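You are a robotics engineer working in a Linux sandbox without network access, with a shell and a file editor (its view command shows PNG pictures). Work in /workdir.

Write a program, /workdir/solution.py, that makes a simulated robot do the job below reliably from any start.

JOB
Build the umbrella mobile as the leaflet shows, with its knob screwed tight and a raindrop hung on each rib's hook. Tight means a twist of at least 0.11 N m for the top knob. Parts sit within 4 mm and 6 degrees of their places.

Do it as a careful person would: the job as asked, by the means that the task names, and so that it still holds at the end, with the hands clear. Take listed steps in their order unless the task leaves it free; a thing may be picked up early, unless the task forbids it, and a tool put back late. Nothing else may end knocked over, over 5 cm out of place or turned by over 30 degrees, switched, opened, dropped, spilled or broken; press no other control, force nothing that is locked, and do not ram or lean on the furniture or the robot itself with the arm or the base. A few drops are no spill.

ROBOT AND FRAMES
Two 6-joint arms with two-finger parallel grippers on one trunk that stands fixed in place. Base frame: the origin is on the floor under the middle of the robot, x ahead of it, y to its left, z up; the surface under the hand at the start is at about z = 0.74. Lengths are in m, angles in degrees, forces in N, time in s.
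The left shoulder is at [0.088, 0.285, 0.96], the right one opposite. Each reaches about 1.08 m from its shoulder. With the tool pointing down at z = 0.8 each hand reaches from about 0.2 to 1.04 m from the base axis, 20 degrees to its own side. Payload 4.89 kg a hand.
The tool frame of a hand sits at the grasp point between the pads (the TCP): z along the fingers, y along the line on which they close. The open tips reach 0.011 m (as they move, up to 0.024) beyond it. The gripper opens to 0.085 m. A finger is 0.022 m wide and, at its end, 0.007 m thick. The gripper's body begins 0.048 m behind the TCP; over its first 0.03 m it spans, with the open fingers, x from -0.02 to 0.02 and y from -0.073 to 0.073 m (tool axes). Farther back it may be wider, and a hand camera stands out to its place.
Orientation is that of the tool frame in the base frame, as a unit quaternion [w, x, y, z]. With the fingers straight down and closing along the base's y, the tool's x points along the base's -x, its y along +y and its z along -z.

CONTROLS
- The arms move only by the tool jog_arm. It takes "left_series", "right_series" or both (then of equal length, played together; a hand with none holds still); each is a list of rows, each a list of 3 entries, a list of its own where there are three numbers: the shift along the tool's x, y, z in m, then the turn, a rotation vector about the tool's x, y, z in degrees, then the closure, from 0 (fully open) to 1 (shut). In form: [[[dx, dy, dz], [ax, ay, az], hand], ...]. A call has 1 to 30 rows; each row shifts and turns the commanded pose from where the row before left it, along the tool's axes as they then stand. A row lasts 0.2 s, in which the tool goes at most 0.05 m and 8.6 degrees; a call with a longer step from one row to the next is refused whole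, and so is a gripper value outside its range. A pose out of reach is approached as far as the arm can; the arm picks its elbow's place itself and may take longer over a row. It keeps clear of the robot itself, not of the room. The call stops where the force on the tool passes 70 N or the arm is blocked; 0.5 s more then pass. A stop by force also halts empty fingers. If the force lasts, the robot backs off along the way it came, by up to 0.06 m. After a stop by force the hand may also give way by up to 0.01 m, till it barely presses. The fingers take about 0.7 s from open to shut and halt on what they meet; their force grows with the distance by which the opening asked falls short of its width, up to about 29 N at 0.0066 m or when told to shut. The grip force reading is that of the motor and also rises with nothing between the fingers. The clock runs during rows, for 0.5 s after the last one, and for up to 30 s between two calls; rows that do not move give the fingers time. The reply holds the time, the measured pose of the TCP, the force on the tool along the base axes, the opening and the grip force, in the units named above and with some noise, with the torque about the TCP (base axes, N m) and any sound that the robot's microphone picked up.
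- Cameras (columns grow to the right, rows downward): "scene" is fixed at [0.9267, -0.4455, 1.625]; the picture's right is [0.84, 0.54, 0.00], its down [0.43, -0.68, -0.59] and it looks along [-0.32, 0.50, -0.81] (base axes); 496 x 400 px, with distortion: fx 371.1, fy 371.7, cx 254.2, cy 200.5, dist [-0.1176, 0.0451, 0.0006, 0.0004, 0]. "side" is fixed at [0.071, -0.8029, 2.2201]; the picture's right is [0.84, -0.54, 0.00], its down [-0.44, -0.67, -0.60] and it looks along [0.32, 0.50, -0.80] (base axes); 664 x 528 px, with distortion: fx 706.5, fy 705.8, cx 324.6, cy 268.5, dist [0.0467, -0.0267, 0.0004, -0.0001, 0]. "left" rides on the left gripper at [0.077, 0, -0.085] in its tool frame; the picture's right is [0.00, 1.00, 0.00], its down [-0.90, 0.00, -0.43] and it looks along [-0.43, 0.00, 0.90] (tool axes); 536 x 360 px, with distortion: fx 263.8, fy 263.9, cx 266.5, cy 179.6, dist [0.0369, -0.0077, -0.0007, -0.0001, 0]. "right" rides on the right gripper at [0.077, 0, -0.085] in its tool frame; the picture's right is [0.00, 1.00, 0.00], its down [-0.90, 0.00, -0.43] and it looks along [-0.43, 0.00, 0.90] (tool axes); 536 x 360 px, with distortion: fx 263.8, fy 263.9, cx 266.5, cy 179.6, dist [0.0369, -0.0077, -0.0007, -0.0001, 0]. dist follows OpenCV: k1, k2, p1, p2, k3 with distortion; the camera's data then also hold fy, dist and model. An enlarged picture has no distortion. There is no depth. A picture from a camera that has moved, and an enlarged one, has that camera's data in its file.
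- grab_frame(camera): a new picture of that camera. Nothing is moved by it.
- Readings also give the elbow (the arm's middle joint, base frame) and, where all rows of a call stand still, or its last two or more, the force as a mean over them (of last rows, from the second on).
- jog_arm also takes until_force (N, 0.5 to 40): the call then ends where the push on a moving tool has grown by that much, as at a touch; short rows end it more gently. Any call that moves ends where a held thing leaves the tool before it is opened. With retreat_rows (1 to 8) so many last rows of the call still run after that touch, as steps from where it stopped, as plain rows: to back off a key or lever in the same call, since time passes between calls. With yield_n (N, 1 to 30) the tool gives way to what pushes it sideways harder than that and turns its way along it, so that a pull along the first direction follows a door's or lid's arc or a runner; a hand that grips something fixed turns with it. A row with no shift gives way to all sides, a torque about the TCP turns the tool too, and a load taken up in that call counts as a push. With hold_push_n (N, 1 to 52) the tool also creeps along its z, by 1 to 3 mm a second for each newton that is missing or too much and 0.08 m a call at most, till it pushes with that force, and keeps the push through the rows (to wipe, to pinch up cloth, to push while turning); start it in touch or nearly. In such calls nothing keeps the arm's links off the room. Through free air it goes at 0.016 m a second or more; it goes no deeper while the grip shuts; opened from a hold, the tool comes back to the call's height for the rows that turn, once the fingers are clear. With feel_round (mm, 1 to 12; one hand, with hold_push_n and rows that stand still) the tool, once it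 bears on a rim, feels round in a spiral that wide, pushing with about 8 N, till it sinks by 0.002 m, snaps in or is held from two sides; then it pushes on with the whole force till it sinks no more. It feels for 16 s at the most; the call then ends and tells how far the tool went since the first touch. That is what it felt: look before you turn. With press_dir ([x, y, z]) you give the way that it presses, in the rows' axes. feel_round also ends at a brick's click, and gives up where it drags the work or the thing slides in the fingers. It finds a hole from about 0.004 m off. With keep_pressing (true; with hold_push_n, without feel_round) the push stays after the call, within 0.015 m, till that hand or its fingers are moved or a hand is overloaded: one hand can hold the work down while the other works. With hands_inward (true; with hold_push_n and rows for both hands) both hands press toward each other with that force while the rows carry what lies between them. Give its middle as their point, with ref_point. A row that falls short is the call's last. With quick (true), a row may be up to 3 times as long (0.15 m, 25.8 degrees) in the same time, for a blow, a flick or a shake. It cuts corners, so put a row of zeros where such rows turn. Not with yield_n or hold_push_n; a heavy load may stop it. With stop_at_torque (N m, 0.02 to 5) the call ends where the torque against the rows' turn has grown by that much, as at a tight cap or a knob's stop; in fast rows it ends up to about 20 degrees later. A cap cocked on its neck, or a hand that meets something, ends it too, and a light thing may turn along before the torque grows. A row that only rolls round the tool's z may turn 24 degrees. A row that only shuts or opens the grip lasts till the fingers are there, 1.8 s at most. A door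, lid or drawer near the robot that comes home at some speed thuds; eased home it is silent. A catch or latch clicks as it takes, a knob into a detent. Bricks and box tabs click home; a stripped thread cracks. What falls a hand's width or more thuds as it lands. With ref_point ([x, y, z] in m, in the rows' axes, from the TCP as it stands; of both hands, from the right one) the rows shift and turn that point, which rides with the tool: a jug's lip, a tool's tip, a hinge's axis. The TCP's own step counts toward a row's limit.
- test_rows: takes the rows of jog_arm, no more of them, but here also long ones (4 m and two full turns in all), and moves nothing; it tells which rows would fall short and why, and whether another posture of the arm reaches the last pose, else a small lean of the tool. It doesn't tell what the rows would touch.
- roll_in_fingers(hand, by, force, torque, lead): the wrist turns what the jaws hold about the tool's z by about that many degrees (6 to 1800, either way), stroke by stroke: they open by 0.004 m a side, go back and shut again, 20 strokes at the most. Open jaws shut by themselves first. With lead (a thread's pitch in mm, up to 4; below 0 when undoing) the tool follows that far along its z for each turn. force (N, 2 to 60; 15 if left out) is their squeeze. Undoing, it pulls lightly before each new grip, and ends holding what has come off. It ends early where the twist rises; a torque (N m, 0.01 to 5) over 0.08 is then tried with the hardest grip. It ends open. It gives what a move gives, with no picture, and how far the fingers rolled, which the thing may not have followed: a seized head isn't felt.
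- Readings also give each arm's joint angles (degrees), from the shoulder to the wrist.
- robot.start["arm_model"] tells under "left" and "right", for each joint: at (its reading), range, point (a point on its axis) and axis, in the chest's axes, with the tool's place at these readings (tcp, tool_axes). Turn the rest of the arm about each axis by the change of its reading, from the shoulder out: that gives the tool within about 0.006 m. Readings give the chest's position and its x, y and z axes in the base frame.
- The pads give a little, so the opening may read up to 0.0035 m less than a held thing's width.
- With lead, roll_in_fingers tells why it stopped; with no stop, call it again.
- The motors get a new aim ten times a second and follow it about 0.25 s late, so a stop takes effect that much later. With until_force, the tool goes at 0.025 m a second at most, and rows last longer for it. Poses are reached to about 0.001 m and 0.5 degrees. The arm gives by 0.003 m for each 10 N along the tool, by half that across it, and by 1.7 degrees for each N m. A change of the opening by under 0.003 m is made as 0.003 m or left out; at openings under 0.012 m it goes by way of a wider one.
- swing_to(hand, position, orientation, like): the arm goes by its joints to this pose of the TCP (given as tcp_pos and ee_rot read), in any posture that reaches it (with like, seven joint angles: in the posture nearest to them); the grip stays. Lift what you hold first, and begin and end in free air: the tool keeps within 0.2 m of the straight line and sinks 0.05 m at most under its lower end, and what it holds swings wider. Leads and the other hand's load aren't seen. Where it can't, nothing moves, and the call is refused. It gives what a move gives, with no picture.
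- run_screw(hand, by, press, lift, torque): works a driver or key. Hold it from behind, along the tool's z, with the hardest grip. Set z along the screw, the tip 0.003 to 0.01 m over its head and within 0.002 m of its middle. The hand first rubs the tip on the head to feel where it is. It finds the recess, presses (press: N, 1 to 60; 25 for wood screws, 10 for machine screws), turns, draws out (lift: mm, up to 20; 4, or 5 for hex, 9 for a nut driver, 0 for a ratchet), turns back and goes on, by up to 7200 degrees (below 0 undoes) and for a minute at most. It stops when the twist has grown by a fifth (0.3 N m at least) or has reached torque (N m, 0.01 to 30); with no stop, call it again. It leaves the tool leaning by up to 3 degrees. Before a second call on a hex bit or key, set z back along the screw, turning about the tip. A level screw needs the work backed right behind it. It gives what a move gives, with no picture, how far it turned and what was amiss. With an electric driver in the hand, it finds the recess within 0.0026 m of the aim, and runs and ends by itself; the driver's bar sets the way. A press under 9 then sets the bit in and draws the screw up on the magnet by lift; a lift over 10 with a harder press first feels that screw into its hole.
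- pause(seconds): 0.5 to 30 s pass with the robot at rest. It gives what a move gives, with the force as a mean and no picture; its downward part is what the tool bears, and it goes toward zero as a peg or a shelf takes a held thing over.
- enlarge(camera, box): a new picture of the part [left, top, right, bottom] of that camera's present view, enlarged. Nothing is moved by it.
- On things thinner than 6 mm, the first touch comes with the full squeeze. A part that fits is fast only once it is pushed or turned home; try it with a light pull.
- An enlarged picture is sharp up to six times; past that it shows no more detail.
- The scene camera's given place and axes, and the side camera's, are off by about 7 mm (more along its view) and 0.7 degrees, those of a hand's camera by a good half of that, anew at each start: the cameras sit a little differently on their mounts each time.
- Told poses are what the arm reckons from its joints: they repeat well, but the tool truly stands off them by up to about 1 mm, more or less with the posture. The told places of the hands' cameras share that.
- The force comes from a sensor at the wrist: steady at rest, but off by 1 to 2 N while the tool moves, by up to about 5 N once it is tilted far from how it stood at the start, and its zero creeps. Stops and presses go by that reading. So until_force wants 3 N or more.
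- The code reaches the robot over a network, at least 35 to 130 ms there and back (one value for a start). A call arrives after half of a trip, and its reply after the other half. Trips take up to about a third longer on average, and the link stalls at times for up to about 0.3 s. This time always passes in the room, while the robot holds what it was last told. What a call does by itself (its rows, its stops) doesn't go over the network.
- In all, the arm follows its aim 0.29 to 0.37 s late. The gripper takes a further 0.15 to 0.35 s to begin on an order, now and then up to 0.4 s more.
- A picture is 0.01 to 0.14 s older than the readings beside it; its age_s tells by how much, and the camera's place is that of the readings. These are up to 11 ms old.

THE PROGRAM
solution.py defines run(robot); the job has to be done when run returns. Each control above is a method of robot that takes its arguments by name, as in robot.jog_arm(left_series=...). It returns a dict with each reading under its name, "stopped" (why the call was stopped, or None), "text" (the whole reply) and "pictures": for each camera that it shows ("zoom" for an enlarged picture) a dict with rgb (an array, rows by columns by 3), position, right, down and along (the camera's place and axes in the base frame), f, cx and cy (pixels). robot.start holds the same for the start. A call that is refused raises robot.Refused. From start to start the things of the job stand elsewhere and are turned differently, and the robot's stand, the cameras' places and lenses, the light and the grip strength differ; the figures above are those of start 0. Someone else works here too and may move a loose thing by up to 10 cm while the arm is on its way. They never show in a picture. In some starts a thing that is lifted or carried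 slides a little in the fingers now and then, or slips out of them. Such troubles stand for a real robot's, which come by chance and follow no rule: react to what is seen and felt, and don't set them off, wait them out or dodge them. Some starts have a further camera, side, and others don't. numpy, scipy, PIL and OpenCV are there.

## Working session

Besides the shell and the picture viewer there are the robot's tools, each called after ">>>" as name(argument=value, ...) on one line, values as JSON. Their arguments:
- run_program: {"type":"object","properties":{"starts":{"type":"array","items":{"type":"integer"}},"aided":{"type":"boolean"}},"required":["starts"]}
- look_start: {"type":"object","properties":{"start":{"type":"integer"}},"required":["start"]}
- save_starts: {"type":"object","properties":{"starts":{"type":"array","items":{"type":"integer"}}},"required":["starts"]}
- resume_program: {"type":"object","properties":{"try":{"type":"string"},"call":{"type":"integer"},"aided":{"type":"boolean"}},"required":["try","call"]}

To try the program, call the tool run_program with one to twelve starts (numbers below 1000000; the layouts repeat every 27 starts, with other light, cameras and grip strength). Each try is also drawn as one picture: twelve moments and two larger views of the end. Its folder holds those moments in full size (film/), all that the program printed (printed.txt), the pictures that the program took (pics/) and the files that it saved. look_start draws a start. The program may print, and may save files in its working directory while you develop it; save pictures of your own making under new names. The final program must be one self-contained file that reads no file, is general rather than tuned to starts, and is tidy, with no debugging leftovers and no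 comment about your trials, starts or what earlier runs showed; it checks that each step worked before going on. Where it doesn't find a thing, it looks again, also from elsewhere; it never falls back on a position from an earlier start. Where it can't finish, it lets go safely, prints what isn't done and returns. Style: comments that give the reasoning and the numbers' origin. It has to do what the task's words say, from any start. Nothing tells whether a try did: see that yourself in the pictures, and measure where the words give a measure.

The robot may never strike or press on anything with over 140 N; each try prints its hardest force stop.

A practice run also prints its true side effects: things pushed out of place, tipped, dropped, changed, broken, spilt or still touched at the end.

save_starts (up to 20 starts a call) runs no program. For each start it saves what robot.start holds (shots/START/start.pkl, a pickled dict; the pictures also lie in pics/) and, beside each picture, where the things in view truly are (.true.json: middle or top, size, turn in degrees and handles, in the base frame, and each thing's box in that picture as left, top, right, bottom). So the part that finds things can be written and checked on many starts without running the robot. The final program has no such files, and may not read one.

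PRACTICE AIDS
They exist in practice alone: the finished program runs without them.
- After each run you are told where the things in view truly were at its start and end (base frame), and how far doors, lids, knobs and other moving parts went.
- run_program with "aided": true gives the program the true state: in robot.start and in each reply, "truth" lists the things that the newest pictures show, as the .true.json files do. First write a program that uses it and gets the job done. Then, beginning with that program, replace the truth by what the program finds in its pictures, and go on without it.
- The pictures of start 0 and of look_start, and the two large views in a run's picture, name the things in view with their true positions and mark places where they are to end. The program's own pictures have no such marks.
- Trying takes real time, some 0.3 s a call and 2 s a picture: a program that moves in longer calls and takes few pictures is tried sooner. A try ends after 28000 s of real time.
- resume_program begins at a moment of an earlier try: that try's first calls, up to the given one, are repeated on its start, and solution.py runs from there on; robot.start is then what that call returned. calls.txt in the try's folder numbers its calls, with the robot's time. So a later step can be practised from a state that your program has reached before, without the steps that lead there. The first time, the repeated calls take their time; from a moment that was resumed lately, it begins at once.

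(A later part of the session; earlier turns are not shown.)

```bash
cd /workdir; cat src/60_job.py
```

```text
# ---------------------------------------------------------------------------
# The job.
# ---------------------------------------------------------------------------

TRIES = 12          # of one step; getting a fallen part upright again can take several
TIGHT = 0.17        # N m: half as much again as the job asks, for the noise in the wrist's reading


class Job(Bench):
    """The handling: every step checks its outcome, and raises Trouble if that is not as it should be."""

    # -- Getting ready ----------------------------------------------------------

    def survey(self):
        """Finds rack, tray and base, and brings both arms and their cameras into one frame."""
        self.find(self.left, "rack")
        self.find(self.right, "tray")
        self.park(self.right)
        self.find(self.left, "base")
        self.draw_base_near()
        self.right.shift_frame(np.eye(4))
        base = self.calibrate(self.left)
        self.note("base", base)
        self.watch(self.left)
        # The arms reckon their places about a millimetre apart; the right one is put in the left one's frame.
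        apart = place(base) - place(self.calibrate(self.right))
        if np.linalg.norm(apart) > 5 * MM:
            raise Trouble("the base was not where it had been")
        self.right.shift_frame(shift(*apart))
        self.table = base[2, 3] - BOARDS["base"].height * MM
        # With the cameras' mounts known, tray and rack are found to a millimetre or two.
        for arm, name in ((self.right, "tray"), (self.left, "rack")):
            self.find(arm, name, anew=True)

    def draw_base_near(self):
        """Sets the base nearer if the hands could not reach all round the finished mobile."""
        def within_reach(p, spare=0.0):
            # The hands go up to 0.135 m from the mast at 0.17 m over the base, and need room to watch it.
            return abs(p[1]) + spare < 0.08 and all(
                arm.reaches(upright(p + [*(0.135 + spare) * unit(p[:2] - arm.shoulder[:2]), 0.17], 0) @ DOWN)
                for arm in self.arms)

        def leeway(p):
            """How far (mm) the base would be from tray and rack."""
            rim = carry(shift(*p - now) @ self.where["base"], BASE_TOP.points)
            outside = [np.abs(carry(inv(self.where[name]), rim)[:, :2]) / MM - BOARDS[name].corners.max(0)
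                       for name in ("tray", "rack")]
            return np.linalg.norm(np.maximum(np.concatenate(outside), 0), axis=1).min()

        now = place(self.where["base"])
        if within_reach(now) or self.built(MAST):
            return
        spots = [now + [x, y, 0] for x in np.arange(-0.3, 0.05, 0.01) for y in np.arange(-0.15, 0.15, 0.01)]
        spots = [p for p in spots if within_reach(p, 0.01) and leeway(p) > 6]
        spots = [p for p in spots if min(map(leeway, np.linspace(now, p, 6))) >= min(leeway(now), 6) - 1]
        if not spots:
            return
        goal = min(spots, key=lambda p: np.linalg.norm(p - now) / MM + 3 * max(0, 35 - leeway(p)))
        arm = self.left
        # The collar has twelve flats, 33 mm across; the fingertips stay 2 mm over the base's top.
        grip = min((at(z=25.5) @ turn(z=a) @ DOWN for a in range(15, 360, 30)),
                   key=lambda T: abs(arm.roll(self.where["base"] @ T)))
        arm.set_fingers(60, now=False)
        arm.travel(raised(self.where["base"] @ grip, 70), self.high)
        self.follow(arm, "base", rough=True)
        grip, way = self.where["base"] @ grip, shift(*goal - place(self.where["base"]))
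        arm.feel(grip, 6, 5)
        arm.set_fingers(0)
        log("collar", arm.width, place(way))  # DEV
        try:
            if abs(arm.width - 33) > 3:
                raise Trouble("the base's collar is not between the fingers")
            # Its weight of 10 N takes up 3 mm of the lift.
            if arm.jog(arm.line(grip, raised(grip, 7), 4) + arm.line(raised(grip, 7), way @ raised(grip, 7), 12)):
                raise Trouble("the base does not move")
            arm.feel(way @ raised(grip, -1), 9, 1.5)
        finally:
            arm.set_fingers(60)
        self.note("base", way @ self.where["base"])
        arm.withdraw(self.high)

    # -- Choosing a grip --------------------------------------------------------

    def awkwardness(self, arm, T, at_base):
        """Grows as the wrist nears its stop, and as knuckles or camera near the mast or the ribs."""
        posts = [(pose, 8) for part, pose in self.standing() if part.kind is MAST and part.state == "stored"]
        if self.built(MAST) and not at_base:
            posts.append((self.where["base"], 122 if self.built(RIB) else 32))
        cost = (arm.roll(T) / 165) ** 2 + 100 * (abs(arm.roll(T)) > 165) + 50 * (not arm.reaches(raised(T, 30)))
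        for post, radius in posts:
            for x, y, size in ((0, 50, 25), (0, -50, 25), (77, 0, 32)):
                space = np.linalg.norm((place(T @ at(x, y)) - place(post))[:2]) / MM - size - radius
                cost += max(0, (40 - space) / 15) ** 2
        return cost

    def best_site(self, arm, part, grip):
        """Of the turns in which the part fits its site, the easiest from this grip: cost and site."""
        sites = [part.site @ turn(z=a) for a in range(0, 360, part.kind.period)]
        # A rib is best held with the camera on the hub's side, where it keeps over the mobile.
        extra = 3 * (part.kind is RIB and grip[0, 0] > 0)
        costs = [extra + self.awkwardness(arm, self.where[part.frame] @ site @ grip, True) for site in sites]
        return min(costs), sites[np.argmin(costs)]

    def cost_to_go(self, arm, part, grip, width):
        """What is left to do from a grip: building the part in, or one pass to the other hand, or two."""
        if workable(part.kind, grip):
            return min(self.best_site(arm, part, grip)[0], 10)
        return 5 + min([cost for cost, _, _ in passes(part.kind, grip, width, thorough=False)], default=5)

    # -- Taking a part ----------------------------------------------------------

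    def take(self, arm, part, pose, width, play):
        """Shuts the fingers on the part, which is at this pose, and checks them for its width."""
        # Fingers that miss swing on forward, so they are sent only as far as the full squeeze needs.
        opened, least = arm.width, max(0.9 * width - 3.5, 2.5)
        arm.set_fingers(least - 4 if width > 20 else 0)
        log("gripped", part, arm.width, width, arm.force)  # DEV
        if not least < arm.width < 1.1 * width + 2:
            arm.set_fingers(opened)
            return False
        arm.set_fingers(0, now=False)
        # The pads centre the part between them, and square a flat one to themselves.
        held = inv(arm.pose) @ pose
        if workable(part.kind, inv(held)):
            held = at(y=-carry(held, part.kind.solid.mean(0))[1] / MM) @ held
        if part.kind.flat and abs(held[1, 1]) > 0.7:
            pivot = np.array([0, 0, 0.015])
            normal = held[:3, 1] * np.sign(held[1, 1])
            held = about(pivot, turn(*np.degrees(np.cross(normal, (0, 1, 0))))) @ held
            held[1, 3] = 0
        arm.load, part.state, part.pose, part.play = part, "held", held, play
        return True

    def lift(self, arm, unloaded):
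        """Lifts a part out of its place. No part weighs 1 N; with 3 N more than unloaded, its holder hangs on it."""
        start, part = arm.aim, arm.load
        arm.back_out()
        log("lifted", unloaded[2] - arm.force[2])  # DEV
        if unloaded[2] - arm.force[2] > 3:
            arm.feel(start, 12)
            arm.let_go("lost")
            arm.set_fingers(opening_for(arm.width))
            raise Trouble(f"the {part} is stuck")

    def pick(self, part):
        """Takes a part from its place in the tray or the rack, with the hand on that side."""
        arm, kind = self.right if part.holder == "tray" else self.left, part.kind
        self.watch(self.other(arm))
        # Only the mast is so tall that the tool may have to lean to reach it.
        grip = min((grip for grip in kind.grips if kind is MAST or grip[2, 2] < -0.999),
                   key=lambda grip: self.awkwardness(arm, self.store(part) @ grip, False)
                   + self.best_site(arm, part, grip)[0] + 200 * (1 + grip[2, 2]))
        arm.set_fingers(min(kind.width + 17, 85), now=False)
        arm.travel(raised(self.store(part) @ grip, 70), self.high)
        self.follow(arm, part.holder)
        store = self.store(part)
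        arm.trim(raised(store @ grip, 45))
        unloaded = arm.force
        blocked = arm.feel(shift(*place(arm.aim) - place(arm.pose)) @ store @ grip, 6, 5)
        if blocked or not self.take(arm, part, store, kind.width, (4, 0, 4, 0, 1 if kind is KNOB else 4, 0)):
            part.state, part.pose = "lost", store
            raise Trouble(f"the {part} is not in its place in the {part.holder}")
        self.lift(arm, unloaded)
        # Ducks and splashes need not pass over anything tall, so they stay low, where a fall does least harm.
        arm.rise(self.table + LOW if kind in (DUCK, SPLASH) else self.high)

    def approach(self, arm, goal, opening, beyond):
        """Along the fingers to the goal, the last 4 cm by feel. Returns whether they touched, and the force before."""
        arm.set_fingers(opening, now=False)
        arm.travel(run_up(goal), self.high)
        arm.exit = [place(run_up(goal)) - place(goal @ at(z=-40))]
        arm.trim(goal @ at(z=-40))
        unloaded = arm.force
        return arm.feel(shift(*place(arm.aim) - place(arm.pose)) @ goal @ at(z=beyond), 4, 1.5), unloaded

    def hand_for(self, options, point, frame=LEVEL):
        """The hand on the point's side, or the other if it can come to none of the options; and those left to it.

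        Each option has a tool pose, in the given frame, in its second place.
        """
        furniture = self.furniture()
        for arm in self.arms if point[1] > 0 else self.arms[::-1]:
            self.park(self.other(arm))
            within = [option for option in options if self.approachable(arm, frame @ option[1], furniture)]
            if within or not options:
                break
        return arm, within

    def gather(self, part):
        """Takes a part up however it lies, by the best pinch that the things round it allow."""
        kind, pose = part.kind, part.pose
        middle = carry(pose, kind.solid.mean(0))
        obstacles = self.obstacles(middle)
        arm, options = self.hand_for(pinches(kind, -pose[2, :3], carry(inv(pose), obstacles)), middle, pose)
        # A little chance in the costs makes a second try differ from a first that has failed.
        options = [(cost + self.rng.uniform(0, 0.8 * part.misses) + (arm.roll(pose @ grip) / 165) ** 2, grip, width)
                   for cost, grip, width in options]
        part.state, part.misses = "lost", part.misses + 1
        if not options or part.misses % 3 == 0:
            self.push(carry(pose, kind.solid), obstacles)
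            raise Trouble(f"there was no getting hold of the {part} where it lay")
        cost, grip, width = min(sorted(options, key=lambda option: option[0])[:60],
                                key=lambda option: option[0] + self.cost_to_go(arm, part, *option[1:]))
        log("gather", part, arm.name, len(options), cost, width, as_nudge(grip), workable(kind, grip))  # DEV
        # What the part lies on is felt for, and the tips then keep 0.5 mm over it as they swing shut.
        goal, swing = pose @ grip, fingertips(width) - fingertips(opening_for(width))
        beyond = 0 if workable(kind, grip) and kind.flat else swing + 2.5
        touched, unloaded = self.approach(arm, goal, opening_for(width), beyond)
        short = swing - as_nudge(inv(goal) @ arm.pose)[2]
        log("reached", touched, short, arm.force)  # DEV
        if touched and short > 4:
            raise Trouble(f"the fingers met something on their way to the {part}")
        if touched or beyond:
            arm.move(arm.aim @ at(z=-swing - 0.5 if touched else -swing))
        if not self.take(arm, part, pose, width, (4, 1, 3, 5, 6, 6)):
            raise Trouble(f"the fingers missed the {part}")
        from_mast = (middle - place(self.where["top"])) * (1, 1, 0)
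        if not self.built(RIB) or np.linalg.norm(from_mast) > 0.15 or middle[2] > self.site(self.built(RIB)[0])[2, 3]:
            arm.exit = None
        elif middle[2] > self.table + 0.08:
            arm.exit = [(0, 0, 0.007), 0.035 * unit(from_mast)]             # off a hook
        else:
            arm.exit = [(0, 0, 0.014), place(run_up(goal)) - place(goal)]   # out from under the ribs
        self.lift(arm, unloaded)
        arm.rise(self.high)
        part.misses = 0

    def push(self, solid, obstacles):
        """Pushes a part toward more room, though not toward the table's edge or out of reach."""
        middle, nearest = solid.mean(0), self.furniture()[:, 0].min()
        options = sorted((option for option in pushes(solid, obstacles, self.rng)
                          if min(nearest, middle[0]) <= middle[0] + option[2][0] <= max(0.85, middle[0])),
                         key=lambda option: option[0] + self.rng.uniform(0, 0.2 * self.attempt))
        arm, options = self.hand_for(options[:1500], middle)
        for _, goal, way in options:
            if self.free(arm, shift(*way) @ goal):
                log("push", arm.name, len(options), _, as_nudge(goal @ at(z=24.5) @ DOWN), way * 1000)  # DEV
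                touched = self.approach(arm, goal, 0, 2)[0]
                arm.move(arm.aim @ at(z=-0.8 if touched else -2))
                # A part slides with well under 1 N; at 3 N it has met something.
                arm.feel(shift(*way) @ arm.aim, 3, 4)
                log("pushed", touched, (place(arm.pose) - place(goal)) * 1000, arm.force)  # DEV
                return

    def present(self, arm, part, by_faces):
        """Shows the part in the fingers to the cameras. Returns their views, the watching hand's first.

        The hand stands with its own camera over the mast, turned as near to how it will build the part in
        as leaves that open to the watching hand. This looks at the back of a finger where the part reaches
        well beyond the pads and may swing between them, else through the gap between the fingers.
        """
        watcher, grip = self.other(arm), inv(part.pose)
        roll = arm.roll(self.where[part.frame] @ self.best_site(arm, part, grip)[1] @ grip)
        self.watch(watcher)
        shows = []
        for yaw in (90, 270) if by_faces or part.kind is MAST else (0, 180):
            tcp = place(upright(place(at_height(self.where["base"], self.high)), yaw - 80 * watcher.side) @ at(77))
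            shows.append(upright(tcp, yaw + bearing(tcp - place(watcher.pose @ CAMERA))) @ DOWN)
        self.bring(arm, min(shows, key=lambda T: abs(arm.roll(T) - roll) + 999 * (abs(arm.roll(T)) > 165)))
        self.watch(watcher, arm.aim[2, 3])
< truncated lines 263-354 >
..., a place away from the table's edges is better.
        space = np.minimum(cdist(spots, furniture[::20, :2]).min(1), 0.12) + 0.1 * (spots[:, 0] - np.abs(spots[:, 1]))
        held = DOWN @ lean
        lowest = carry(held, np.r_[carry(part.pose, part.kind.solid), [(0, 0, fingertips(0) * MM)]])[:, 2].min()
        hand = gripper_points(arm.width)[::10]
        for spot in spots[np.argsort(-space)]:
            goals = [upright([*spot, self.table - lowest], yaw) @ held for yaw in range(0, 360, 30)]
            goals = [T for T in goals if self.approachable(arm, T, furniture)]
            if goals:
                break
        else:
            raise Trouble(f"there is no room to lay down the {part}")
        goal = max(goals, key=lambda T: cdist(carry(T, hand), furniture[::20]).min() - abs(arm.roll(T)) / 10000)
        log("put down", place(goal) * 1000, as_nudge(lean)[3:], space.max())  # DEV
        arm.travel(raised(goal, 45), self.high)
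        arm.feel(raised(goal, -10), 4, 1.5)
        arm.move(raised(arm.aim, 1.5))
        arm.let_go("lost")
        arm.set_fingers(min(arm.width + 20, 85))
        arm.withdraw(self.high)

    def find_bore(self, arm):
        """The way, in the tool's axes, that the bore of the knob in the fingers faces.

        It is sought from four sides between the pads, as a dark spot in a ring of the knob's
        colour. Where it shows from none, a pad covers it.
        """
        watcher, middle = self.other(arm), shift(*carry(arm.load.pose, KNOB.solid.mean(0)))
        point = np.array([0.5, 0.08 * arm.side, self.high + 0.08])
        # The bore's mouth is rounded, and its dark part begins 9 mm from the knob's middle.
        frames = Rotation.random(3000, random_state=self.rng).as_matrix()
        ways, marks = frames[:, :, 2], stack((ngon(4, 1.8), 9), (ngon(12, 6), 9)) * MM @ frames.transpose(0, 2, 1)
        darkness = np.zeros(len(ways))
        for hand, yaw, pitch in ((arm, 0, 0), (watcher, -90, 45), (watcher, 90, 20), (watcher, 90, -65)):
            arm.travel(upright(point, -yaw * arm.side) @ DOWN @ turn(y=pitch) @ inv(middle), self.high)
            watcher.travel(sighting(point, 0.28, 90 * arm.side, 5), self.high)
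            view = hand.look(point[None], 25)
            T, _ = refit([view], [BALL], arm.pose @ middle, (2, 2, 2, 0, 0, 0), (6, 4))
            colours = view.under(view.rgb, carry(T, marks))
            light, facing = tint(colours)[..., 2], ways @ unit(carry(inv(T), place(view.pose))) > 0.5
            ringed = GREEN.member(colours[:, 4:]).mean(1) > 0.8
            here = (light[:, 4:].min(1) - light[:, :4].mean(1)) * facing * ringed
            log("bore?", hand.name, yaw, pitch, _, unit(carry(inv(T), place(view.pose))), here.max(), ways[here.argmax()])  # DEV
            darkness = np.maximum(darkness, here)
        self.park(arm)
        # The bore shows darker by a quarter or more than all that is round it; nothing else on the knob does.
        spot = (darkness > max(0.6 * darkness.max(), 0.25)) & (ways @ ways[darkness.argmax()] > 0.9)
        return unit(ways[spot].mean(0)) if spot.any() else np.array([0.0, 1.0, 0.0])

    def right_knob(self, arm, knob):
        """Makes sure that a gathered knob is held bore downward; else sets it down nearer to upright.

        It is too small for two hands at once. Let go within 25 degrees of upright, it rocks back on its underside.
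        """
        way, middle = self.find_bore(arm), KNOB.solid.mean(0)
        log("bore", way, -knob.pose[:3, 2])  # DEV
        if workable(KNOB, inv(knob.pose)) and -knob.pose[:3, 2] @ way > np.cos(np.radians(16)):
            knob.play = (4, 0, 4, 0, 1, 0)
            return
        knob.pose = framed(carry(knob.pose, middle), np.cross(way, self.rng.normal(size=3)), -way) @ shift(*-middle)
        # The hand may lean by 45 degrees before its camera nears the table, and sideways by 25 before a finger does.
        pitch, roll = np.degrees([np.arctan2(way[0], way[2]), np.arcsin(way[1])]) * (abs(way[1]) < 0.9)
        self.put_down(arm, turn(x=np.clip(roll, -25, 25)) @ turn(y=-np.clip(pitch, -45, 45)))
        log("left", knob.pose[:3, 2])  # DEV
        if knob.pose[2, 2] > np.cos(np.radians(25)):
            knob.pose = upright(carry(knob.pose, middle) - middle, 0)
        raise Trouble("the knob was not held bore downward")

    # -- Building it in ---------------------------------------------------------

    def seat(self, arm, part, site):
        """Lowers the part by feel till it is home. Where it meets the rim, it tries round about."""
        kind, goal = part.kind, site @ inv(part.pose)
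        # The openings are bevelled and about 1.7 mm wider than what goes in, so steps of 1.1 mm find them.
        ring = [(x, y, 0, 0, 0, 0) for x, y in ((1.1, 0), (-1.1, 0), (0, 1.1), (0, -1.1))]
        tries = [np.zeros(6)] + ring
        if part.jams:
            tries += [(0, 0, 0, 0, 0, a) for a in (8, -8, 16, -16, 23, -23, 30) if kind in (MAST, HUB)]
            tries += [(x, y, 0, 0, 0, 0) for x, y in ngon(8, 2.2)]
        # The knob comes to rest on the first turn of the thread, about 5 mm short of its seat.
        home, height = 7 if kind is KNOB else min(kind.depth, 18) / 3, kind.depth + 18
        for offset in tries:
            aim = site @ nudge(offset) @ inv(part.pose)
            arm.trim(raised(aim, height), place(part.pose))
            for force in (6, 12):
                touched = arm.feel(at_height(arm.aim, goal[2, 3] - 9 * MM), force)
                short = (arm.pose[2, 3] - goal[2, 3]) / MM
                log("felt", part, force, offset, touched, as_nudge(inv(goal) @ arm.pose)[:3] * (1, 1, -1), arm.force)  # DEV
                if not 2.2 < short < kind.depth / 2 or kind is KNOB:
                    break
            if not touched or short > kind.depth + 5:
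                break
            if short < home:
                return
            height = min(short + 8, kind.depth + 3)
            arm.move(raised(arm.aim, height - short))
        self.jammed(arm, part)

    def jammed(self, arm, part):
        """Ends the step. The part may not sit in the fingers as it seems to, so now and then it is gripped anew."""
        part.jams += 1
        if part.jams % 3 == 0:
            arm.withdraw(self.high)
            self.put_down(arm)
        raise Trouble(f"the {part} did not go home")

    def insert(self, arm, part):
        """Measures where the part is to go, just before it goes there, and seats it."""
        kind, grip = part.kind, inv(part.pose)
        site = self.best_site(arm, part, grip)[1]
        if part.frame == "top" and kind is not HUB:
            self.sight_top(arm)
            arm.move(at_height(self.where["top"] @ site @ grip, self.high))
        else:
            over = raised(self.where["base"] @ site @ grip, kind.depth + 36)
            self.bring(arm, over)
            arm.move(over)
            self.follow(arm, "base")
        site = self.where[part.frame] @ site
        self.seat(arm, part, site)
        # The knob stays in the fingers for turning if they are in line with its axis.
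        if kind is not KNOB or np.any(np.abs(as_nudge(inv(DOWN) @ grip)[:2]) > 2) or grip[2, 2] > -0.997:
            arm.let_go("placed")
            arm.set_fingers(kind.width + 10)
            arm.withdraw(self.high)

    def hang(self, arm, part):
        """Threads the drop's hole over the hook's lip from outside, and sets it down on the hook."""
        grip = inv(part.pose)
        site = self.best_site(arm, part, grip)[1]
        rib = self.site(part) @ inv(ON_HOOK)
        out = rib[:3, 0] * 22 * MM
        arm.travel(shift(*out) @ raised(self.where["top"] @ site @ grip, 75), self.high)
        arm.feel(raised(arm.aim, -68), 4, 5)
        # The mast leans anew with every drop. From this near, the rib's size in one picture tells its distance too.
        new, share = refit([arm.look(carry(rib, RIB.solid))], RIB.models, rib, (2, 2, 2, 0.5, 2, 3))
        log("rib", as_nudge(inv(rib) @ new), share.ravel())  # DEV
        if share.min() < 0.35:
            self.moved(arm, "base")
        goal = shift(*place(new @ at(*HOOK)) - place(rib @ at(*HOOK))) @ self.where["top"] @ site @ grip
        # Lifted by 7 mm, the hole clears the lip by 3 mm all round. Where the two meet, it tries round about.
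        for aside, up in [(0, 0), *ngon(6, 2.5, 90)]:
            aim = shift(*rib[:3, 1] * aside * MM) @ raised(goal, 7 + up)
            arm.trim(shift(*out) @ aim)
            arm.exit = [1.3 * out]
            if not arm.feel(aim, 3):
                break
            log("hook met", aside, up)  # DEV
        else:
            self.jammed(arm, part)
        arm.exit = None
        arm.move(raised(aim, -6.2), stride=3)
        arm.let_go("placed")
        arm.set_fingers(10)
        arm.withdraw(self.high)

    def tighten(self, arm, knob):
        """Screws the knob down till the twist is reached, then sets the mast straight again."""
        if arm.load:
            arm.let_go("placed")
        else:
            self.watch(self.other(arm))
            arm.set_fingers(opening_for(KNOB.width), now=False)
            arm.travel(at_height(upright(place(self.site(knob)), 0) @ DOWN @ at(-77), self.high), self.high)
            self.sight_top(arm)
            goal = min((self.site(knob) @ at(z=4) @ grip for grip in KNOB.grips if grip[2, 2] < -0.999),
                       key=lambda T: abs(arm.roll(T)))
            arm.move(at_height(goal, self.high))
            arm.trim(raised(goal, 35))
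            if arm.feel(goal, 5):
                raise Trouble("the fingers met something over the knob")
        # The thread's pitch is 1 mm, and a call makes about three turns of the six that are needed.
        for _ in range(5):
            reply = self.robot.roll_in_fingers(hand=arm.name, by=1800, force=20, torque=TIGHT, lead=1.0)
            arm.read(reply)
            arm.aim, arm.closure = arm.pose, 1 - arm.width / 85
            log("rolled", reply["text"][-100:], (arm.pose[2, 3] - self.site(knob)[2, 3]) / MM)  # DEV
            if reply["stopped"]:
                break
        if "torque asked for" not in (reply["stopped"] or ""):
            knob.state, knob.pose = "loose", raised(self.site(knob), 5)
            raise Trouble(f"the knob has not come tight ({reply['stopped'] or 'it keeps turning'})")
        # Tightening turns the mast through the play of its socket. Turning it back takes next to no
        # twist; the move ends at under half of the knob's, so that the knob cannot come loose.
        for again in (True, True, False):
            self.sight_top(arm)
            off = np.abs(as_nudge(inv(self.where["base"]) @ self.where["top"])[3:])
            if not again or np.all(off < (0.4, 0.4, 1.2)):
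                break
            back = self.where["base"] @ inv(self.where["top"])
            arm.set_fingers(0)
            arm.jog(arm.line(arm.aim, back @ arm.aim, 0.5), stop_at_torque=0.4 * TIGHT)
            arm.set_fingers(opening_for(KNOB.width))
        arm.withdraw(self.high)

    def mount(self, part):
        """Takes a part from whatever state it is in to being built in and seen there."""
        if part.state == "lost":
            self.locate(part)
        if part.state == "stored":
            self.pick(part)
        elif part.state == "loose":
            self.gather(part)
            if part.kind is KNOB:
                self.right_knob(self.left if self.left.load else self.right, part)
        arm = self.right if part.holder == "tray" else self.left
        if part.state == "held":
            for _ in range(4):
                arm = self.left if self.left.load else self.right
                self.inspect(arm, part)
                if workable(part.kind, inv(part.pose)) and self.best_site(arm, part, inv(part.pose))[0] < 100:
                    break
                if part.kind is KNOB:
                    self.put_down(arm)
                    raise Trouble("the knob has slid in the fingers")
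                self.hand_over(arm, part)
            else:
                raise Trouble(f"the {part} is still not held the right way up")
            if part.kind is DROP:
                self.hang(arm, part)
            else:
                self.insert(arm, part)
        if part.state != "built":
            self.watch(self.other(arm))
            if part.kind is KNOB:
                self.tighten(arm, part)
            self.confirm(arm, part)

    def persist(self, step, *parts, patience=TRIES):
        """Runs a step, and after any trouble backs both hands off and runs it again.

        Once the patience has run out, a part that is astray is left for later.
        """
        self.attempt = 0
        while self.attempt < TRIES:
            try:
                for arm in self.arms:
                    arm.withdraw(self.high)
                if self.attempt >= patience and parts[0].state == "lost":
                    return None
                return step(*parts)
            except (Trouble, self.robot.Refused) as trouble:
                print(f"Trouble: {trouble}.")
                log("TROUBLE", trouble)  # DEV
                self.attempt += 4 if isinstance(trouble, Unseen) else 1
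        raise Trouble("one step has failed again and again")

    def build(self):
        """Goes through the leaflet's steps in their order."""
        if not self.where:  # DEV
            self.persist(self.survey)  # DEV
        #F self.persist(self.survey)
        # A part that has fallen among its fellows is easier to see and to get at once they are gone.
        for group in [list(group) for _, group in groupby(self.parts, lambda part: part.kind.name)]:
            for patience in (3, TRIES):
                for part in group:
                    if part.state != "built":
                        checkpoint(self, part)  # DEV
                        self.persist(self.mount, part, patience=patience)
        # What the knob does not clamp could have been knocked since, so it is looked at once more.
        for part in self.built(DROP) + self.built(DUCK) + self.built(SPLASH):
            part.state = "placed"
            checkpoint(self, part)  # DEV
            self.persist(self.mount, part)

    def finish(self):
        """Lays down whatever is still held and takes both hands away."""
        for arm in self.arms:
            if arm.load:
                self.put_down(arm)
        for arm in self.arms:
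            self.park(arm)


def run(robot):
    """Builds the mobile as far as it can be built, takes the hands away and says what is left."""
    job = Job(robot)
    restore(job)  # DEV
    for step in (job.build, lambda: job.persist(job.finish)):
        try:
            step()
        except Trouble as trouble:
            print(f"Giving up: {trouble}.")
    missing = [str(part) for part in job.parts if part.state != "built"]
    print("Not built in: " + ", ".join(missing) if missing else "The mobile is built and its knob is tight.")
```

```bash
cd /workdir; cat src/00_head.py src/35_grips.py src/40_arm.py
```

```text
"""Builds the umbrella mobile in the leaflet's order: ducks and splashes into the base, then mast,
hub, six ribs, cap and knob, and last a raindrop on each rib's hook.

Everything is found in the hands' cameras. The hand on the side of a part's holder fetches it, the
other hand's camera measures how it sits in the fingers, and it is lowered into place by feel and
looked at. A part that has slipped away is sought, pinched however it lies and, if need be, passed
from hand to hand till it is held the right way up.
"""

from dataclasses import dataclass
from itertools import combinations, groupby, takewhile

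import cv2
import numpy as np
from scipy import ndimage
from scipy.spatial import KDTree
from scipy.spatial.distance import cdist
from scipy.spatial.transform import Rotation



# ---------------------------------------------------------------------------
# Grips on a part that lies anyhow. Lengths are in mm, in the tool's axes.
# ---------------------------------------------------------------------------

def fingertips(opening):
    """How far the tips reach beyond the TCP: the fingers swing forward as they shut."""
    return np.interp(opening, (0, 25, 44, 56, 85), (24.5, 24.3, 22.3, 20.1, 11))


def opening_for(width):
    """6 mm of room on either side, for what the pictures may be off by."""
    return min(width + 12, 85)


def gripper(shut, opened):
    """Boxes round the gripper as it closes, the same on both sides of y = 0.

    Each is x from, x to, y from, y to, z from, z to, and the margin to be kept beside it.
    """
    tip, inner, outer = fingertips(shut), shut / 2, opened / 2
    return [(-11, 11, inner, outer + 7, tip - 6, tip, 1.5),                  # pad
            (-11, 11, inner, outer + 12, tip - 38, tip - 6, 1.5),            # finger
            (-15, 15, inner, min(outer + 42, 73), -48, tip - 38, 3),         # knuckle
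            (-20, 20, 0, 73, -98, -48, 4),                                   # linkage
            (40, 100, 0, 20, -125, -80, 6),                                  # camera
            (-45, 45, 0, 45, -250, -98, 6)]                                  # body and wrist


def gripper_points(width):
    """Points (m) all over a gripper that holds something this wide, and then lets go of it."""
    half = np.concatenate([prism(box(x1 - x0, y1 - y0, (x0 + x1) / 2, (y0 + y1) / 2), z0, z1, 2 * margin)
                           for x0, x1, y0, y1, z0, z1, margin in gripper(width, width + 8)])
    return np.r_[half, half * [1, -1, 1]]


def pad(side, paint):
    """The pad on this side of a plate, as it shows against the plate's paint. Its corners are rounded."""
    face = mirrored([(7.5, 24.5), (10, 23.5), (11, 21), (11, -5)])
    return Silhouette([(x, side * y, z) for x, z in face for y in (2, 9)], paint, 0.5, behind=True)


def room(points, width, opened=None):
    """How much farther the gripper can go along its z before it meets one of the points.

    Below zero it could not have come this far. A point in a box's margin may pass the box's front
    by 4 mm, so that the surface on which a part lies does not keep a leaning finger off it.
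    """
    x, y, z = points[:, 0], np.abs(points[:, 1]), points[:, 2]
    free = 99.0
    for x0, x1, y0, y1, _, front, margin in gripper(width, opening_for(width) if opened is None else opened):
        beside = np.maximum(np.maximum(x0 - x, x - x1), np.maximum(y0 - y, y - y1))
        near = beside < margin
        free = np.min(z[near] - front + 4 * (beside[near] > 0), initial=free)
    return free


def bite(points, x, tip):
    """Where pads, with their middle at x and their end at tip, close on a body along y.

    Returns the middle, the width and how poor the hold is, from 0 to 1; None if it would not hold.
    The pads have to bear at least 2 mm in from their edges, or on a slope of under 18 degrees,
    and on places that face each other to within 20 degrees: friction covers both with ease.
    """
    inset = np.minimum(11 - np.abs(points[:, 0] - x), tip - points[:, 2])
    under, core = points[inset >= 0, 1], points[inset >= 2]
    if len(core) < 4 or not 3.5 < np.ptp(under) < 70:
        return None
    low, high = core[:, 1].min(), core[:, 1].max()
    a, b = core[core[:, 1] < low + 0.4, ::2], core[core[:, 1] > high - 0.4, ::2]
    skew = np.linalg.norm(np.maximum(np.maximum(a.min(0) - b.max(0), b.min(0) - a.max(0)), 0))
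    poor = max(max(under.max() - high, low - under.min()) / 0.65, skew / (0.36 * np.ptp(under)))
    # A hold on a mere corner can twist; one along 8 mm or more cannot.
    short = 1 - min(np.linalg.norm(np.ptp(a, axis=0)), np.linalg.norm(np.ptp(b, axis=0)), 8) / 8
    return None if poor > 1 else ((low + high) / 2, np.ptp(under), (poor + short) / 2)


def pinches(kind, down, obstacles):
    """Lists (cost, tool pose, width) for grips that come from within 55 degrees of the way down.

    All is in the part's frame. The grips from which it can be built in cost least.
    """
    found, middle = [], kind.solid.mean(0)

    def lean(T):
        return np.degrees(np.arccos(np.clip(T[:3, 2] @ down, -1, 1)))

    for grip in kind.grips:
        short = -room(carry(inv(grip), obstacles) / MM, kind.width) if lean(grip) < 55 else 99
        if short < (6 if kind.flat else 1.5):
            found.append(((lean(grip) / 35) ** 2 + 10 * (1 + grip[2, 2]), grip @ at(z=-max(short, 0)), kind.width))
    # A plate that lies about level is pinched by its edges with both fingertips at the same height:
    # its tilt is known to 3 degrees only, enough for one of them to miss an edge of 4 mm.
    level = kind.flat and abs(down[1]) > np.cos(np.radians(20))
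    axes = unit(kind.axes[1:] - np.outer(kind.axes[1:] @ down, down)) if level else kind.axes
    frames = [framed(middle, axis, down) @ turn(y=pitch)
              for axis in axes if abs(axis @ down) < 0.8 for pitch in range(-45, 46, 15)]
    for F in (F @ turn(z=side) for F in frames if lean(F) < 55 for side in (0, 180)):
        own, rest = carry(inv(F), kind.solid) / MM, carry(inv(F), obstacles) / MM
        for x in np.arange(own[:, 0].min(), own[:, 0].max(), 4):
            depths = own[np.abs(own[:, 0] - x) < 11, 2]
            # The tips go 6 mm past the part's middle, if the palm, 66 mm or more behind them, allows.
            tip = min((depths.min() + depths.max()) / 2 + 6, own[np.abs(own[:, 0] - x) < 22, 2].min() + 62)
            for _ in range(3):
                hold = bite(own, x, tip)
                if hold is None:
                    break
                y, width, poor = hold
                tcp = np.array([x, y, tip - fingertips(width)])
                free = room(rest - tcp, width)
                if free > -0.1:
                    # The knob can only be righted by leaning the hand, so it is best taken from its top's side.
                    cost = 2 + (lean(F) / 35) ** 2 + 2 * poor + (x / 35) ** 2 + 8 * (1 + F[2, 2]) * (kind is KNOB)
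                    found.append((cost, F @ at(*tcp), width))
                    break
                tip += free
    return found


def pushes(solid, obstacles, rng):
    """Lists (cost, tool pose, way in m) for pushing a part along from the side with the shut fingertips.

    All is in the base frame. The less crowded the part is afterwards, the less it costs.
    """
    found, middle, lengths = [], solid.mean(0), np.arange(0, 0.22, 0.01)
    walls = KDTree(obstacles[obstacles[:, 2] > solid[:, 2].min() + 2 * MM])

    def clear(points, T):
        return room(carry(inv(T), points) / MM, 0, 0)

    for heading in np.arange(0, 360, 5) + rng.uniform(0, 5):
        ahead, across = turn(z=heading)[:3, :2].T
        # An open finger needs 25 mm beside the part. Where the crowding grows, the part would run into something.
        ways = lengths[:, None] * ahead
        crowding = np.maximum(1 - walls.query(solid[::10] + ways[:, None])[0] / 0.025, 0).mean(1)
        ways = ways[np.maximum.accumulate(crowding) < crowding[0] + 0.05]
        for aside in rng.choice((solid - middle) @ across, 150 * (len(ways) > 2)):
            lane = solid[np.abs((solid - middle) @ across - aside) < 7 * MM]
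            tips = lane[np.argmin(lane @ ahead)] - ahead * rng.uniform(8, 15) * MM + across * rng.normal(0, 4 * MM)
            # Mostly the hand stands upright and square to its way, which suits a narrow gap.
            lean, leaning = rng.choice((0, 0, 25, 45)), rng.uniform(0, 360)
            yaw = heading + 90 * rng.integers(4) + rng.normal(0, 15)
            T = upright(tips, leaning) @ turn(y=lean) @ turn(z=yaw - leaning) @ DOWN @ at(z=4 - fingertips(0))
            if clear(solid, T) < 0:
                continue
            # The tips come down beside the part, and have to bear on it 2.5 mm deep.
            T = T @ at(z=min(clear(obstacles, T) - 0.5, 0))
            if clear(solid, shift(*0.012 * ahead) @ T) > -2.5:
                continue
            n = len(list(takewhile(lambda way: clear(obstacles, shift(*way) @ T) > 0, ways)))
            # Pushed beside its middle, the part swings round and soon slips off the tips.
            costs = 20 * crowding[:n] + lengths[:n] * (5 + abs(aside) / MM) + lean / 45
            found += [(costs[i], T, ways[i]) for i in range(2, n)]
    return found


def run_up(T):
    """Where the hand begins its way along the fingers to T: above the mobile or well beside it."""
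    return T @ at(z=-min(250, 110 / max(np.hypot(T[0, 2], T[1, 2]), 0.1)))


def workable(kind, grip):
    """Whether the part can be built in from this grip.

    The fingertips may be off a usual grip by about half a pad's length and width, and by 10 degrees.
    """
    tips = np.abs([as_nudge(inv(usual @ at(z=15)) @ grip @ at(z=15) @ at(z=10)) for usual in kind.grips])
    return bool(np.any(np.all(tips < (14, 6, 14.5, 10, 10, 12), axis=1)))


def passes(kind, grip, width, thorough=True):
    """Lists (cost, tool pose, width) for the other hand, while one holds the part by this grip.

    The two tools meet at about a right angle, so that both arms can come from above.
    """
    held_by, z = carry(grip, gripper_points(width)), grip[:3, 2]
    found = [(10 * (1 + usual[2, 2]), usual, kind.width) for usual in kind.grips
             if abs(usual[:3, 2] @ z) < 0.65 and room(carry(inv(usual), held_by) / MM, kind.width) > 2]
    if thorough and not found:
        for a in range(0, 360, 90):
            down = (grip @ turn(z=a))[:3, 0]
            found += [(cost + 2 * T[2, 2], T, w) for cost, T, w in pinches(kind, down, held_by)
                      if abs(T[:3, 2] @ z) < 0.5]
    return found


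# ---------------------------------------------------------------------------
# An arm with its gripper and camera.
# ---------------------------------------------------------------------------

class Trouble(Exception):
    """A step has not worked."""


class Unseen(Trouble):
    """A part has been sought all over the table in vain."""


CAMERA = shift(0.077, 0, -0.085) @ turn(y=-25.5) @ turn(z=90)      # the hand's camera in the tool's frame


def sighting(point, distance, heading, dip):
    """The tool pose whose camera looks at point along this heading, dipping by this angle."""
    T = turn(z=heading) @ turn(y=dip - 64.5) @ DOWN
    return shift(*(point - carry(T @ CAMERA, [0, 0, distance]))) @ T


class Arm:
    """Moves one hand by poses in the base frame, and keeps track of what it holds."""

    def __init__(self, robot, name):
        self.robot, self.name, self.side = robot, name, 1 if name == "left" else -1
        self.shoulder = np.array([0.06, 0.42 * self.side, 0.96])
        self.mount, self.offset = np.eye(4), np.eye(4)      # corrections to the camera's and the arm's told place
        self.bias = np.zeros(3)                             # how far off the watching hand sees these fingers
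        self.load = None                                    # the part in the fingers
        self.exit = None                                    # the steps (m) that lead out of a tight place
        picture = robot.start["pictures"][name]
        self.f, self.centre = picture["f"], np.array([picture["cx"], picture["cy"]])
        self.size = np.array(picture["rgb"].shape[1::-1])
        self.read(robot.start)
        self.aim, self.closure = self.pose, 0.0

    def read(self, reply):
        """Takes this hand's readings from a reply."""
        w, x, y, z = reply[self.name + "_ee_rot"]
        T = shift(*reply[self.name + "_tcp_pos"])
        T[:3, :3] = Rotation.from_quat([x, y, z, w]).as_matrix()
        self.pose = self.offset @ T
        self.force = np.array(reply.get(self.name + "_mean force", reply[self.name + "_force"]))
        self.width = reply[self.name + "_grip_width"] / MM

    def shift_frame(self, offset):
        change, self.offset = offset @ inv(self.offset), offset
        self.aim, self.pose = change @ self.aim, change @ self.pose

    # From the arm model: the wrist's centre is 0.242 m behind the TCP and 0.133 m beside the plane
    # in which the arm bends; a link of 0.1 m leads to it from the end of the forearm, and upper arm
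    # and forearm are 0.817 m together, of which 0.812 m leave the elbow slightly bent.

    def heading(self, T):
        """The bearing of the arm's plane with the tool at T."""
        wrist = (carry(T, [0, 0, -0.242]) - self.shoulder)[:2]
        return bearing(wrist) + self.side * np.degrees(np.arcsin(0.133 / max(np.linalg.norm(wrist), 0.15)))

    def joints(self, T):
        """The wrist's centre, the joint before it, the forearm's end and the elbow, with the tool at T."""
        across, wrist = turn(z=self.heading(T))[:3, 1], carry(T, [0, 0, -0.242])
        before = wrist - 0.1 * unit(np.cross(T[:3, 2], across))
        half = (before + 0.133 * self.side * across - self.shoulder) / 2
        bend = np.cross(unit(half), across) * np.sqrt(max((0.817 / 2) ** 2 - half @ half, 0))
        return np.array([wrist, before, self.shoulder + 2 * half, self.shoulder + half + bend])

    def reaches(self, T):
        return np.linalg.norm(self.joints(T)[2] - self.shoulder) < 0.812

    def eased(self, T):
        """T, with the fingers leaning away from the robot as far as it takes to reach it."""
        axis = -turn(z=self.heading(T))[:3, 1]
        for lean in np.arange(0, 45, 0.5):
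            leaning = about(place(T), turn(*lean * axis)) @ T
            if self.reaches(leaning):
                return leaning
        raise Trouble(f"the {self.name} hand cannot reach that far")

    def posture(self, T):
        """A pose as place, lean and yaw. The wrist rolls 175 degrees either way from the arm's
        heading, so the yaw is counted from there and a move never crosses the wrist's stop."""
        axis = np.cross(T[:3, 2], [0, 0, 1])
        lean = unit(axis) * np.degrees(np.arctan2(np.linalg.norm(axis), -T[2, 2]))
        middle = self.heading(T)
        return np.r_[place(T), lean, middle + wrap(yaw_of(turn(*-lean) @ T @ DOWN) - middle)]

    def roll(self, T):
        return self.posture(T)[6] - self.heading(T)

    def line(self, start, goal, stride):
        """Poses from start to goal, at most stride (mm) and a row's 8.6 degrees apart."""
        a, b = self.posture(start), self.posture(goal)
        n = int(max(np.linalg.norm((b - a)[:3]) / (stride * MM), np.linalg.norm((b - a)[3:]) / 8.4)) + 1
        # Leaning to keep within reach adds to the turn, which may call for more rows.
        for _ in range(12):
            poses = [self.eased(shift(*q[:3]) @ turn(*q[3:6]) @ turn(z=q[6]) @ DOWN)
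                     for q in np.linspace(a, b, n + 1)[1:]]
            if all(gap(p, q)[1] < 8.5 for p, q in zip([start] + poses, poses)):
                return poses
            n += 1 + n // 4
        raise Trouble(f"the {self.name} hand has no smooth way there")

    def jog(self, poses, **options):
        """Plays the poses as rows. Returns why the robot stopped, if it did."""
        steps = [as_nudge(inv(a) @ b) for a, b in zip([self.aim] + poses, poses)]
        rows = [[(s[:3] * MM).tolist(), s[3:].tolist(), self.closure] for s in steps]
        for i in range(0, len(rows), 30):
            reply = self.robot.jog_arm(**{self.name + "_series": rows[i:i + 30]}, **options)
            self.read(reply)
            stopped = reply["stopped"]
            self.aim = self.pose if stopped else poses[i:i + 30][-1]
            # The thinnest part reads 4 mm, empty fingers next to nothing.
            if self.load and (self.width < 1.5 or "left the tool" in (stopped or "")):
                raise Trouble(f"the {self.let_go('lost')} has slipped out of the fingers")
            if stopped:
                return stopped
        return None

    def let_go(self, state):
        """Notes that the part is no longer in the fingers, and where it left them."""
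        part, self.load = self.load, None
        part.state, part.pose = state, self.pose @ part.pose
        return part

    def move(self, *goals, stride=40):
        """Straight from goal to goal through free air. A still row keeps each corner sharp."""
        poses = [self.aim]
        for goal in goals:
            poses += self.line(poses[-1], goal, stride)
            poses += poses[-1:]
        stopped = self.jog(poses[1:] + poses[-1:])
        if stopped or np.any(gap(self.aim, self.pose) > (12, 4)):
            self.aim = self.pose
            raise Trouble(f"the {self.name} hand stopped on its way ({stopped or 'it fell short'})")
        # Rows are relative, so the pose that the robot holds has to be reckoned along. Of what is
        # missing, half a millimetre or degree at most is friction in the joints; the rest is that reckoning.
        miss = as_nudge(inv(self.aim) @ self.pose)
        self.aim = self.aim @ nudge(miss - np.clip(miss, -1, 1) / 2)

    def travel(self, goal, height):
        """Up to the given height, across, and down to the goal."""
        if np.any(gap(self.aim, goal) > (5, 2)):
            self.move(*[at_height(T, max(height, T[2, 3])) for T in (self.aim, goal)], goal)

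    def back_out(self):
        """Slowly out of a tight place, by the way noted for it or else straight up."""
        steps, self.exit = self.exit or [(0, 0, 0.035)], None
        self.move(*[shift(*step) @ self.aim for step in np.cumsum(steps, axis=0)], stride=10)

    def rise(self, height):
        if self.aim[2, 3] < height - 0.01:
            self.move(at_height(self.aim, height))

    def withdraw(self, height):
        """Clear of whatever the hand is at, and up to this height."""
        if self.exit or self.aim[2, 3] < height - 0.04:
            self.back_out()
        self.rise(height)

    def trim(self, goal, tip=(0, 0, 0)):
        """Moves to the goal, and on if friction leaves the tip (in the tool's frame) beside its place."""
        self.move(goal)
        for slack in (0.35, 0.5):
            miss = carry(goal, tip) - carry(self.pose, tip)
            if np.linalg.norm(miss[:2]) > slack * MM:
                self.move(shift(*miss) @ self.aim)

    def feel(self, goal, force, stride=3):
        """Toward the goal till the push has grown by force. Returns whether it has."""
        start = self.aim
        stopped = self.jog(self.line(start, goal, stride), until_force=force)
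        if stopped:
            way = unit(place(goal) - place(start))
            self.aim = shift(*way * (way @ (place(self.pose) - place(start)))) @ start
        return bool(stopped)

    def set_fingers(self, opening, now=True):
        """Opens to this width (mm), at once or along with the next move. Zero grips with full force."""
        self.closure = float(np.clip(1 - opening / 85, 0, 1))
        if now:
            self.jog([self.aim] * 2)

    def look(self, points=None, margin=10):
        """A picture, enlarged to hold the points with a margin (mm), at most six times."""
        low, high = np.zeros(2), self.size.astype(float)
        if points is not None:
            seen = carry(inv(self.pose @ CAMERA @ self.mount), points)
            depth = np.maximum(seen[:, 2:], 0.03)
            pixels, pad = self.centre + self.f * seen[:, :2] / depth, self.f * margin * MM / depth
            low = np.clip((pixels - pad).min(0), 0, self.size)
            high = np.clip((pixels + pad).max(0), 0, self.size)
        span = self.size * np.clip(np.max((high - low) / self.size), 1 / 6, 1)
        corner = np.clip((low + high - span) / 2, 0, self.size - span)
        reply = self.robot.enlarge(camera=self.name, box=[int(round(v)) for v in (*corner, *(corner + span))])
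        return View(reply["pictures"]["zoom"], self.offset, self.mount)
```

```bash
cd /workdir; cat dev/rec.py; cat dev/bench.py | head -70; grep -n "locate\|closer\|TROUBLE" runs/034_start224/log.txt | head -40
```

```text
# dev/rec.py [-v] RUN:START n [n ...]: re-run recognise on views n-2..n, draw the result
exec(open('/workdir/dev/tools.py').read())
def meet(views):
    A=0;b=0
    for v in views:
        d=unit(v.pose[:3,:3]@np.r_[(v.size/2-v.centre)/v.f,1]); M=np.eye(3)-np.outer(d,d); A=A+M; b=b+M@place(v.pose)
    return np.linalg.solve(A,b)
def rec(run,n):
    views=[q(run,k) for k in (n-2,n-1,n)]; v=views[-1]; close=v.f>900
    t=time.time(); merit,T=v.job.recognise(v.part,views,meet(views))
    return views,merit,T,time.time()-t
if __name__=='__main__' and len(sys.argv)>1:
    QUIET='-v' not in sys.argv; ims=[]
    for a in sys.argv[1:]:
        if a=='-v': continue
        if ':' in a: run=a; continue
        views,merit,T,t=rec(run,int(a)); part=views[-1].part
        print(run,a,part,'%.2f'%merit,None if T is None else as_nudge(T@shift(*part.kind.solid.mean(0))),'%.1fs'%t)
        ims+=[overlay(v,[] if T is None else [(T,m) for m in part.kind.models],float(os.environ.get('S',0.6))) for v in views]
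    tile(ims,int(os.environ.get('C',6)))
# dev/bench.py [regex]: re-runs recognise on all wide searches whose true answer became known later
exec(open('/workdir/dev/tools.py').read())
import re
from multiprocessing import Pool
def cases():
    out=[]
    for f in sorted(glob.glob('/workdir/runs/02[1-9]_*/log.txt')+glob.glob('/workdir/runs/03*_*/log.txt')):
        run=f.split('/')[-2].replace('_start',':'); pend={}; best={}
        for l in open(f):
            m=re.match(r'c\d+ p(\d+) t\d+ (locate|closer) ([a-z]+(?: \d)?) \[(.*?)\] (\S+) (None|\[.*\])',l)
            if m:
                part=m.group(3); spot=np.array(m.group(4).split(),float)
                if m.group(2)=='locate': pend.setdefault(part,[]).append((int(m.group(1)),spot,float(m.group(5))))
                elif m.group(6)!='None' and float(m.group(5))>max(0.35,best.get(part,(0,))[0]):
                    best[part]=float(m.group(5)),np.array(m.group(6)[1:-1].split(),float),int(m.group(1))
            m=re.match(r'c\d+ p(\d+) t\d+ (gather|drag) ([a-z]+(?: \d)?)?',l)
            if m:
                for part in list(best):
                    out+=[(run,n,part,spot,best[part][1],old,best[part][2]) for n,spot,old in pend.pop(part,[])]
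                best={}
    return out
KINDS={k.name:k for k in (DUCK,SPLASH,MAST,HUB,RIB,CAP,KNOB,DROP)}
def middle(part,x): return carry(nudge(x),KINDS[part.split()[0]].solid.mean(0))
def one(c):
    run,n,part,spot,x,old,_=c
    try: views=[q(run,k) for k in (n-2,n-1,n)]
    except Exception as e: return None
    job=views[-1].job; p=[a for a in job.parts if str(a)==part][0]
    merit,T=job.recognise(p,views,spot)
    return merit,(999 if T is None else np.linalg.norm(carry(T,p.kind.solid.mean(0))-middle(part,x))*1000)
if __name__=='__main__':
    QUIET=True; cv2.setNumThreads(1)
    C=[c for c in cases() if np.abs(middle(c[2],c[4])-c[3])[:2].max()<0.115 and re.search(sys.argv[1] if len(sys.argv)>1 else '',c[0]+' '+c[2])]
    R=Pool(2).map(one,C); good=0
    for c,r in zip(C,R):
        if r is None: continue
        ok=r[0]>0.18 and r[1]<25; good+=ok
        if not ok: print(c[0],c[1],c[2],'old %.2f new %.2f off %.0f'%(c[5],*r))
    print(good,'of',len(C),'mean merit',np.mean([r[0]*(r[1]<25) for r in R if r]).round(3))
62:c154 p36 t304 TROUBLE the mast has been dropped on purpose
133:c168 p42 t335 locate mast [ 0.97 -0.15  0.77] 0 None
210:c174 p45 t353 locate mast [ 0.77 -0.15  0.77] 0 None
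287:c180 p48 t373 locate mast [ 0.97 -0.35  0.77] 0 None
364:c187 p51 t394 locate mast [0.97 0.05 0.77] 0.449 [975.65 168.31 878.27 144.89  63.65  67.36]
441:c193 p54 t412 closer mast [1.04 0.18 0.82] 0.268 [1070.65  171.61  765.94    5.7   -38.23  -59.21]
518:c200 p57 t437 locate mast [ 0.77 -0.35  0.77] 0 None
575:c207 p60 t459 locate mast [0.77 0.05 0.77] 0 None
652:c214 p63 t483 locate mast [ 0.57 -0.15  0.77] 0 None
689:c220 p66 t504 locate mast [ 0.97 -0.55  0.77] 0 None
766:c227 p69 t521 locate mast [0.97 0.25 0.77] 0.189 [1091.64  169.97  765.12  -35.04  -36.23   15.25]
843:c233 p72 t536 closer mast [1.03 0.21 0.82] 0.305 [1065.01  157.41  773.79  -47.17  -13.52   41.41]
880:c240 p75 t560 locate mast [ 0.57 -0.35  0.77] 0 None
927:c248 p78 t590 locate mast [0.57 0.05 0.77] 0 None
934:c255 p81 t613 locate mast [ 0.77 -0.55  0.77] 0 None
1011:c262 p84 t632 locate mast [0.77 0.25 0.77] 0 None
1018:c269 p87 t655 locate mast [ 0.57 -0.55  0.77] 0 None
1095:c276 p90 t673 locate mast [0.57 0.25 0.77] 0 None
1142:c283 p93 t699 locate mast [ 0.37 -0.15  0.77] 0 None
1219:c290 p96 t718 locate mast [0.97 0.45 0.77] 0.355 [1066.75  334.5   739.13  -61.02    8.39  158.31]
1296:c296 p99 t733 closer mast [1.01 0.35 0.81] 0 None
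1303:c303 p102 t757 locate mast [ 0.37 -0.35  0.77] 0 None
1310:c310 p105 t780 locate mast [0.37 0.05 0.77] 0 None
1387:c316 p108 t794 locate mast [0.77 0.45 0.77] 0.443 [751.59 391.12 782.59   1.15 -94.6   46.49]
1464:c322 p111 t814 closer mast [0.67 0.34 0.78] 0 None
1541:c330 p114 t846 locate mast [ 0.37 -0.55  0.77] 0 None
1548:c337 p117 t871 locate mast [0.37 0.25 0.77] 0 None
1625:c343 p120 t887 locate mast [0.57 0.45 0.77] 0 None
1692:c349 p123 t908 locate mast [0.37 0.45 0.77] 0 None
1696:c358 p123 t940 TROUBLE the fingers missed the mast
1777:c375 p129 t983 locate mast [0.82 0.21 0.77] 0 None
1854:c381 p132 t1000 locate mast [0.82 0.01 0.77] 0 None
1931:c387 p135 t1021 locate mast [0.82 0.41 0.77] 0 None
2008:c393 p138 t1042 locate mast [0.62 0.21 0.77] 0 None
2035:c398 p141 t1057 locate mast [0.82 0.61 0.77] 0 None
2092:c404 p144 t1078 locate mast [0.62 0.01 0.77] 0 None
2169:c410 p147 t1097 locate mast [0.62 0.41 0.77] 0 None
2246:c417 p150 t1123 locate mast [ 0.82 -0.19  0.77] 0 None
2313:c423 p153 t1145 locate mast [ 0.62 -0.19  0.77] 0.236 [ 740.61 -186.8   749.05   34.35  117.36  119.31]
2390:c429 p156 t1167 closer mast [ 0.78 -0.1   0.75] 0 None
```

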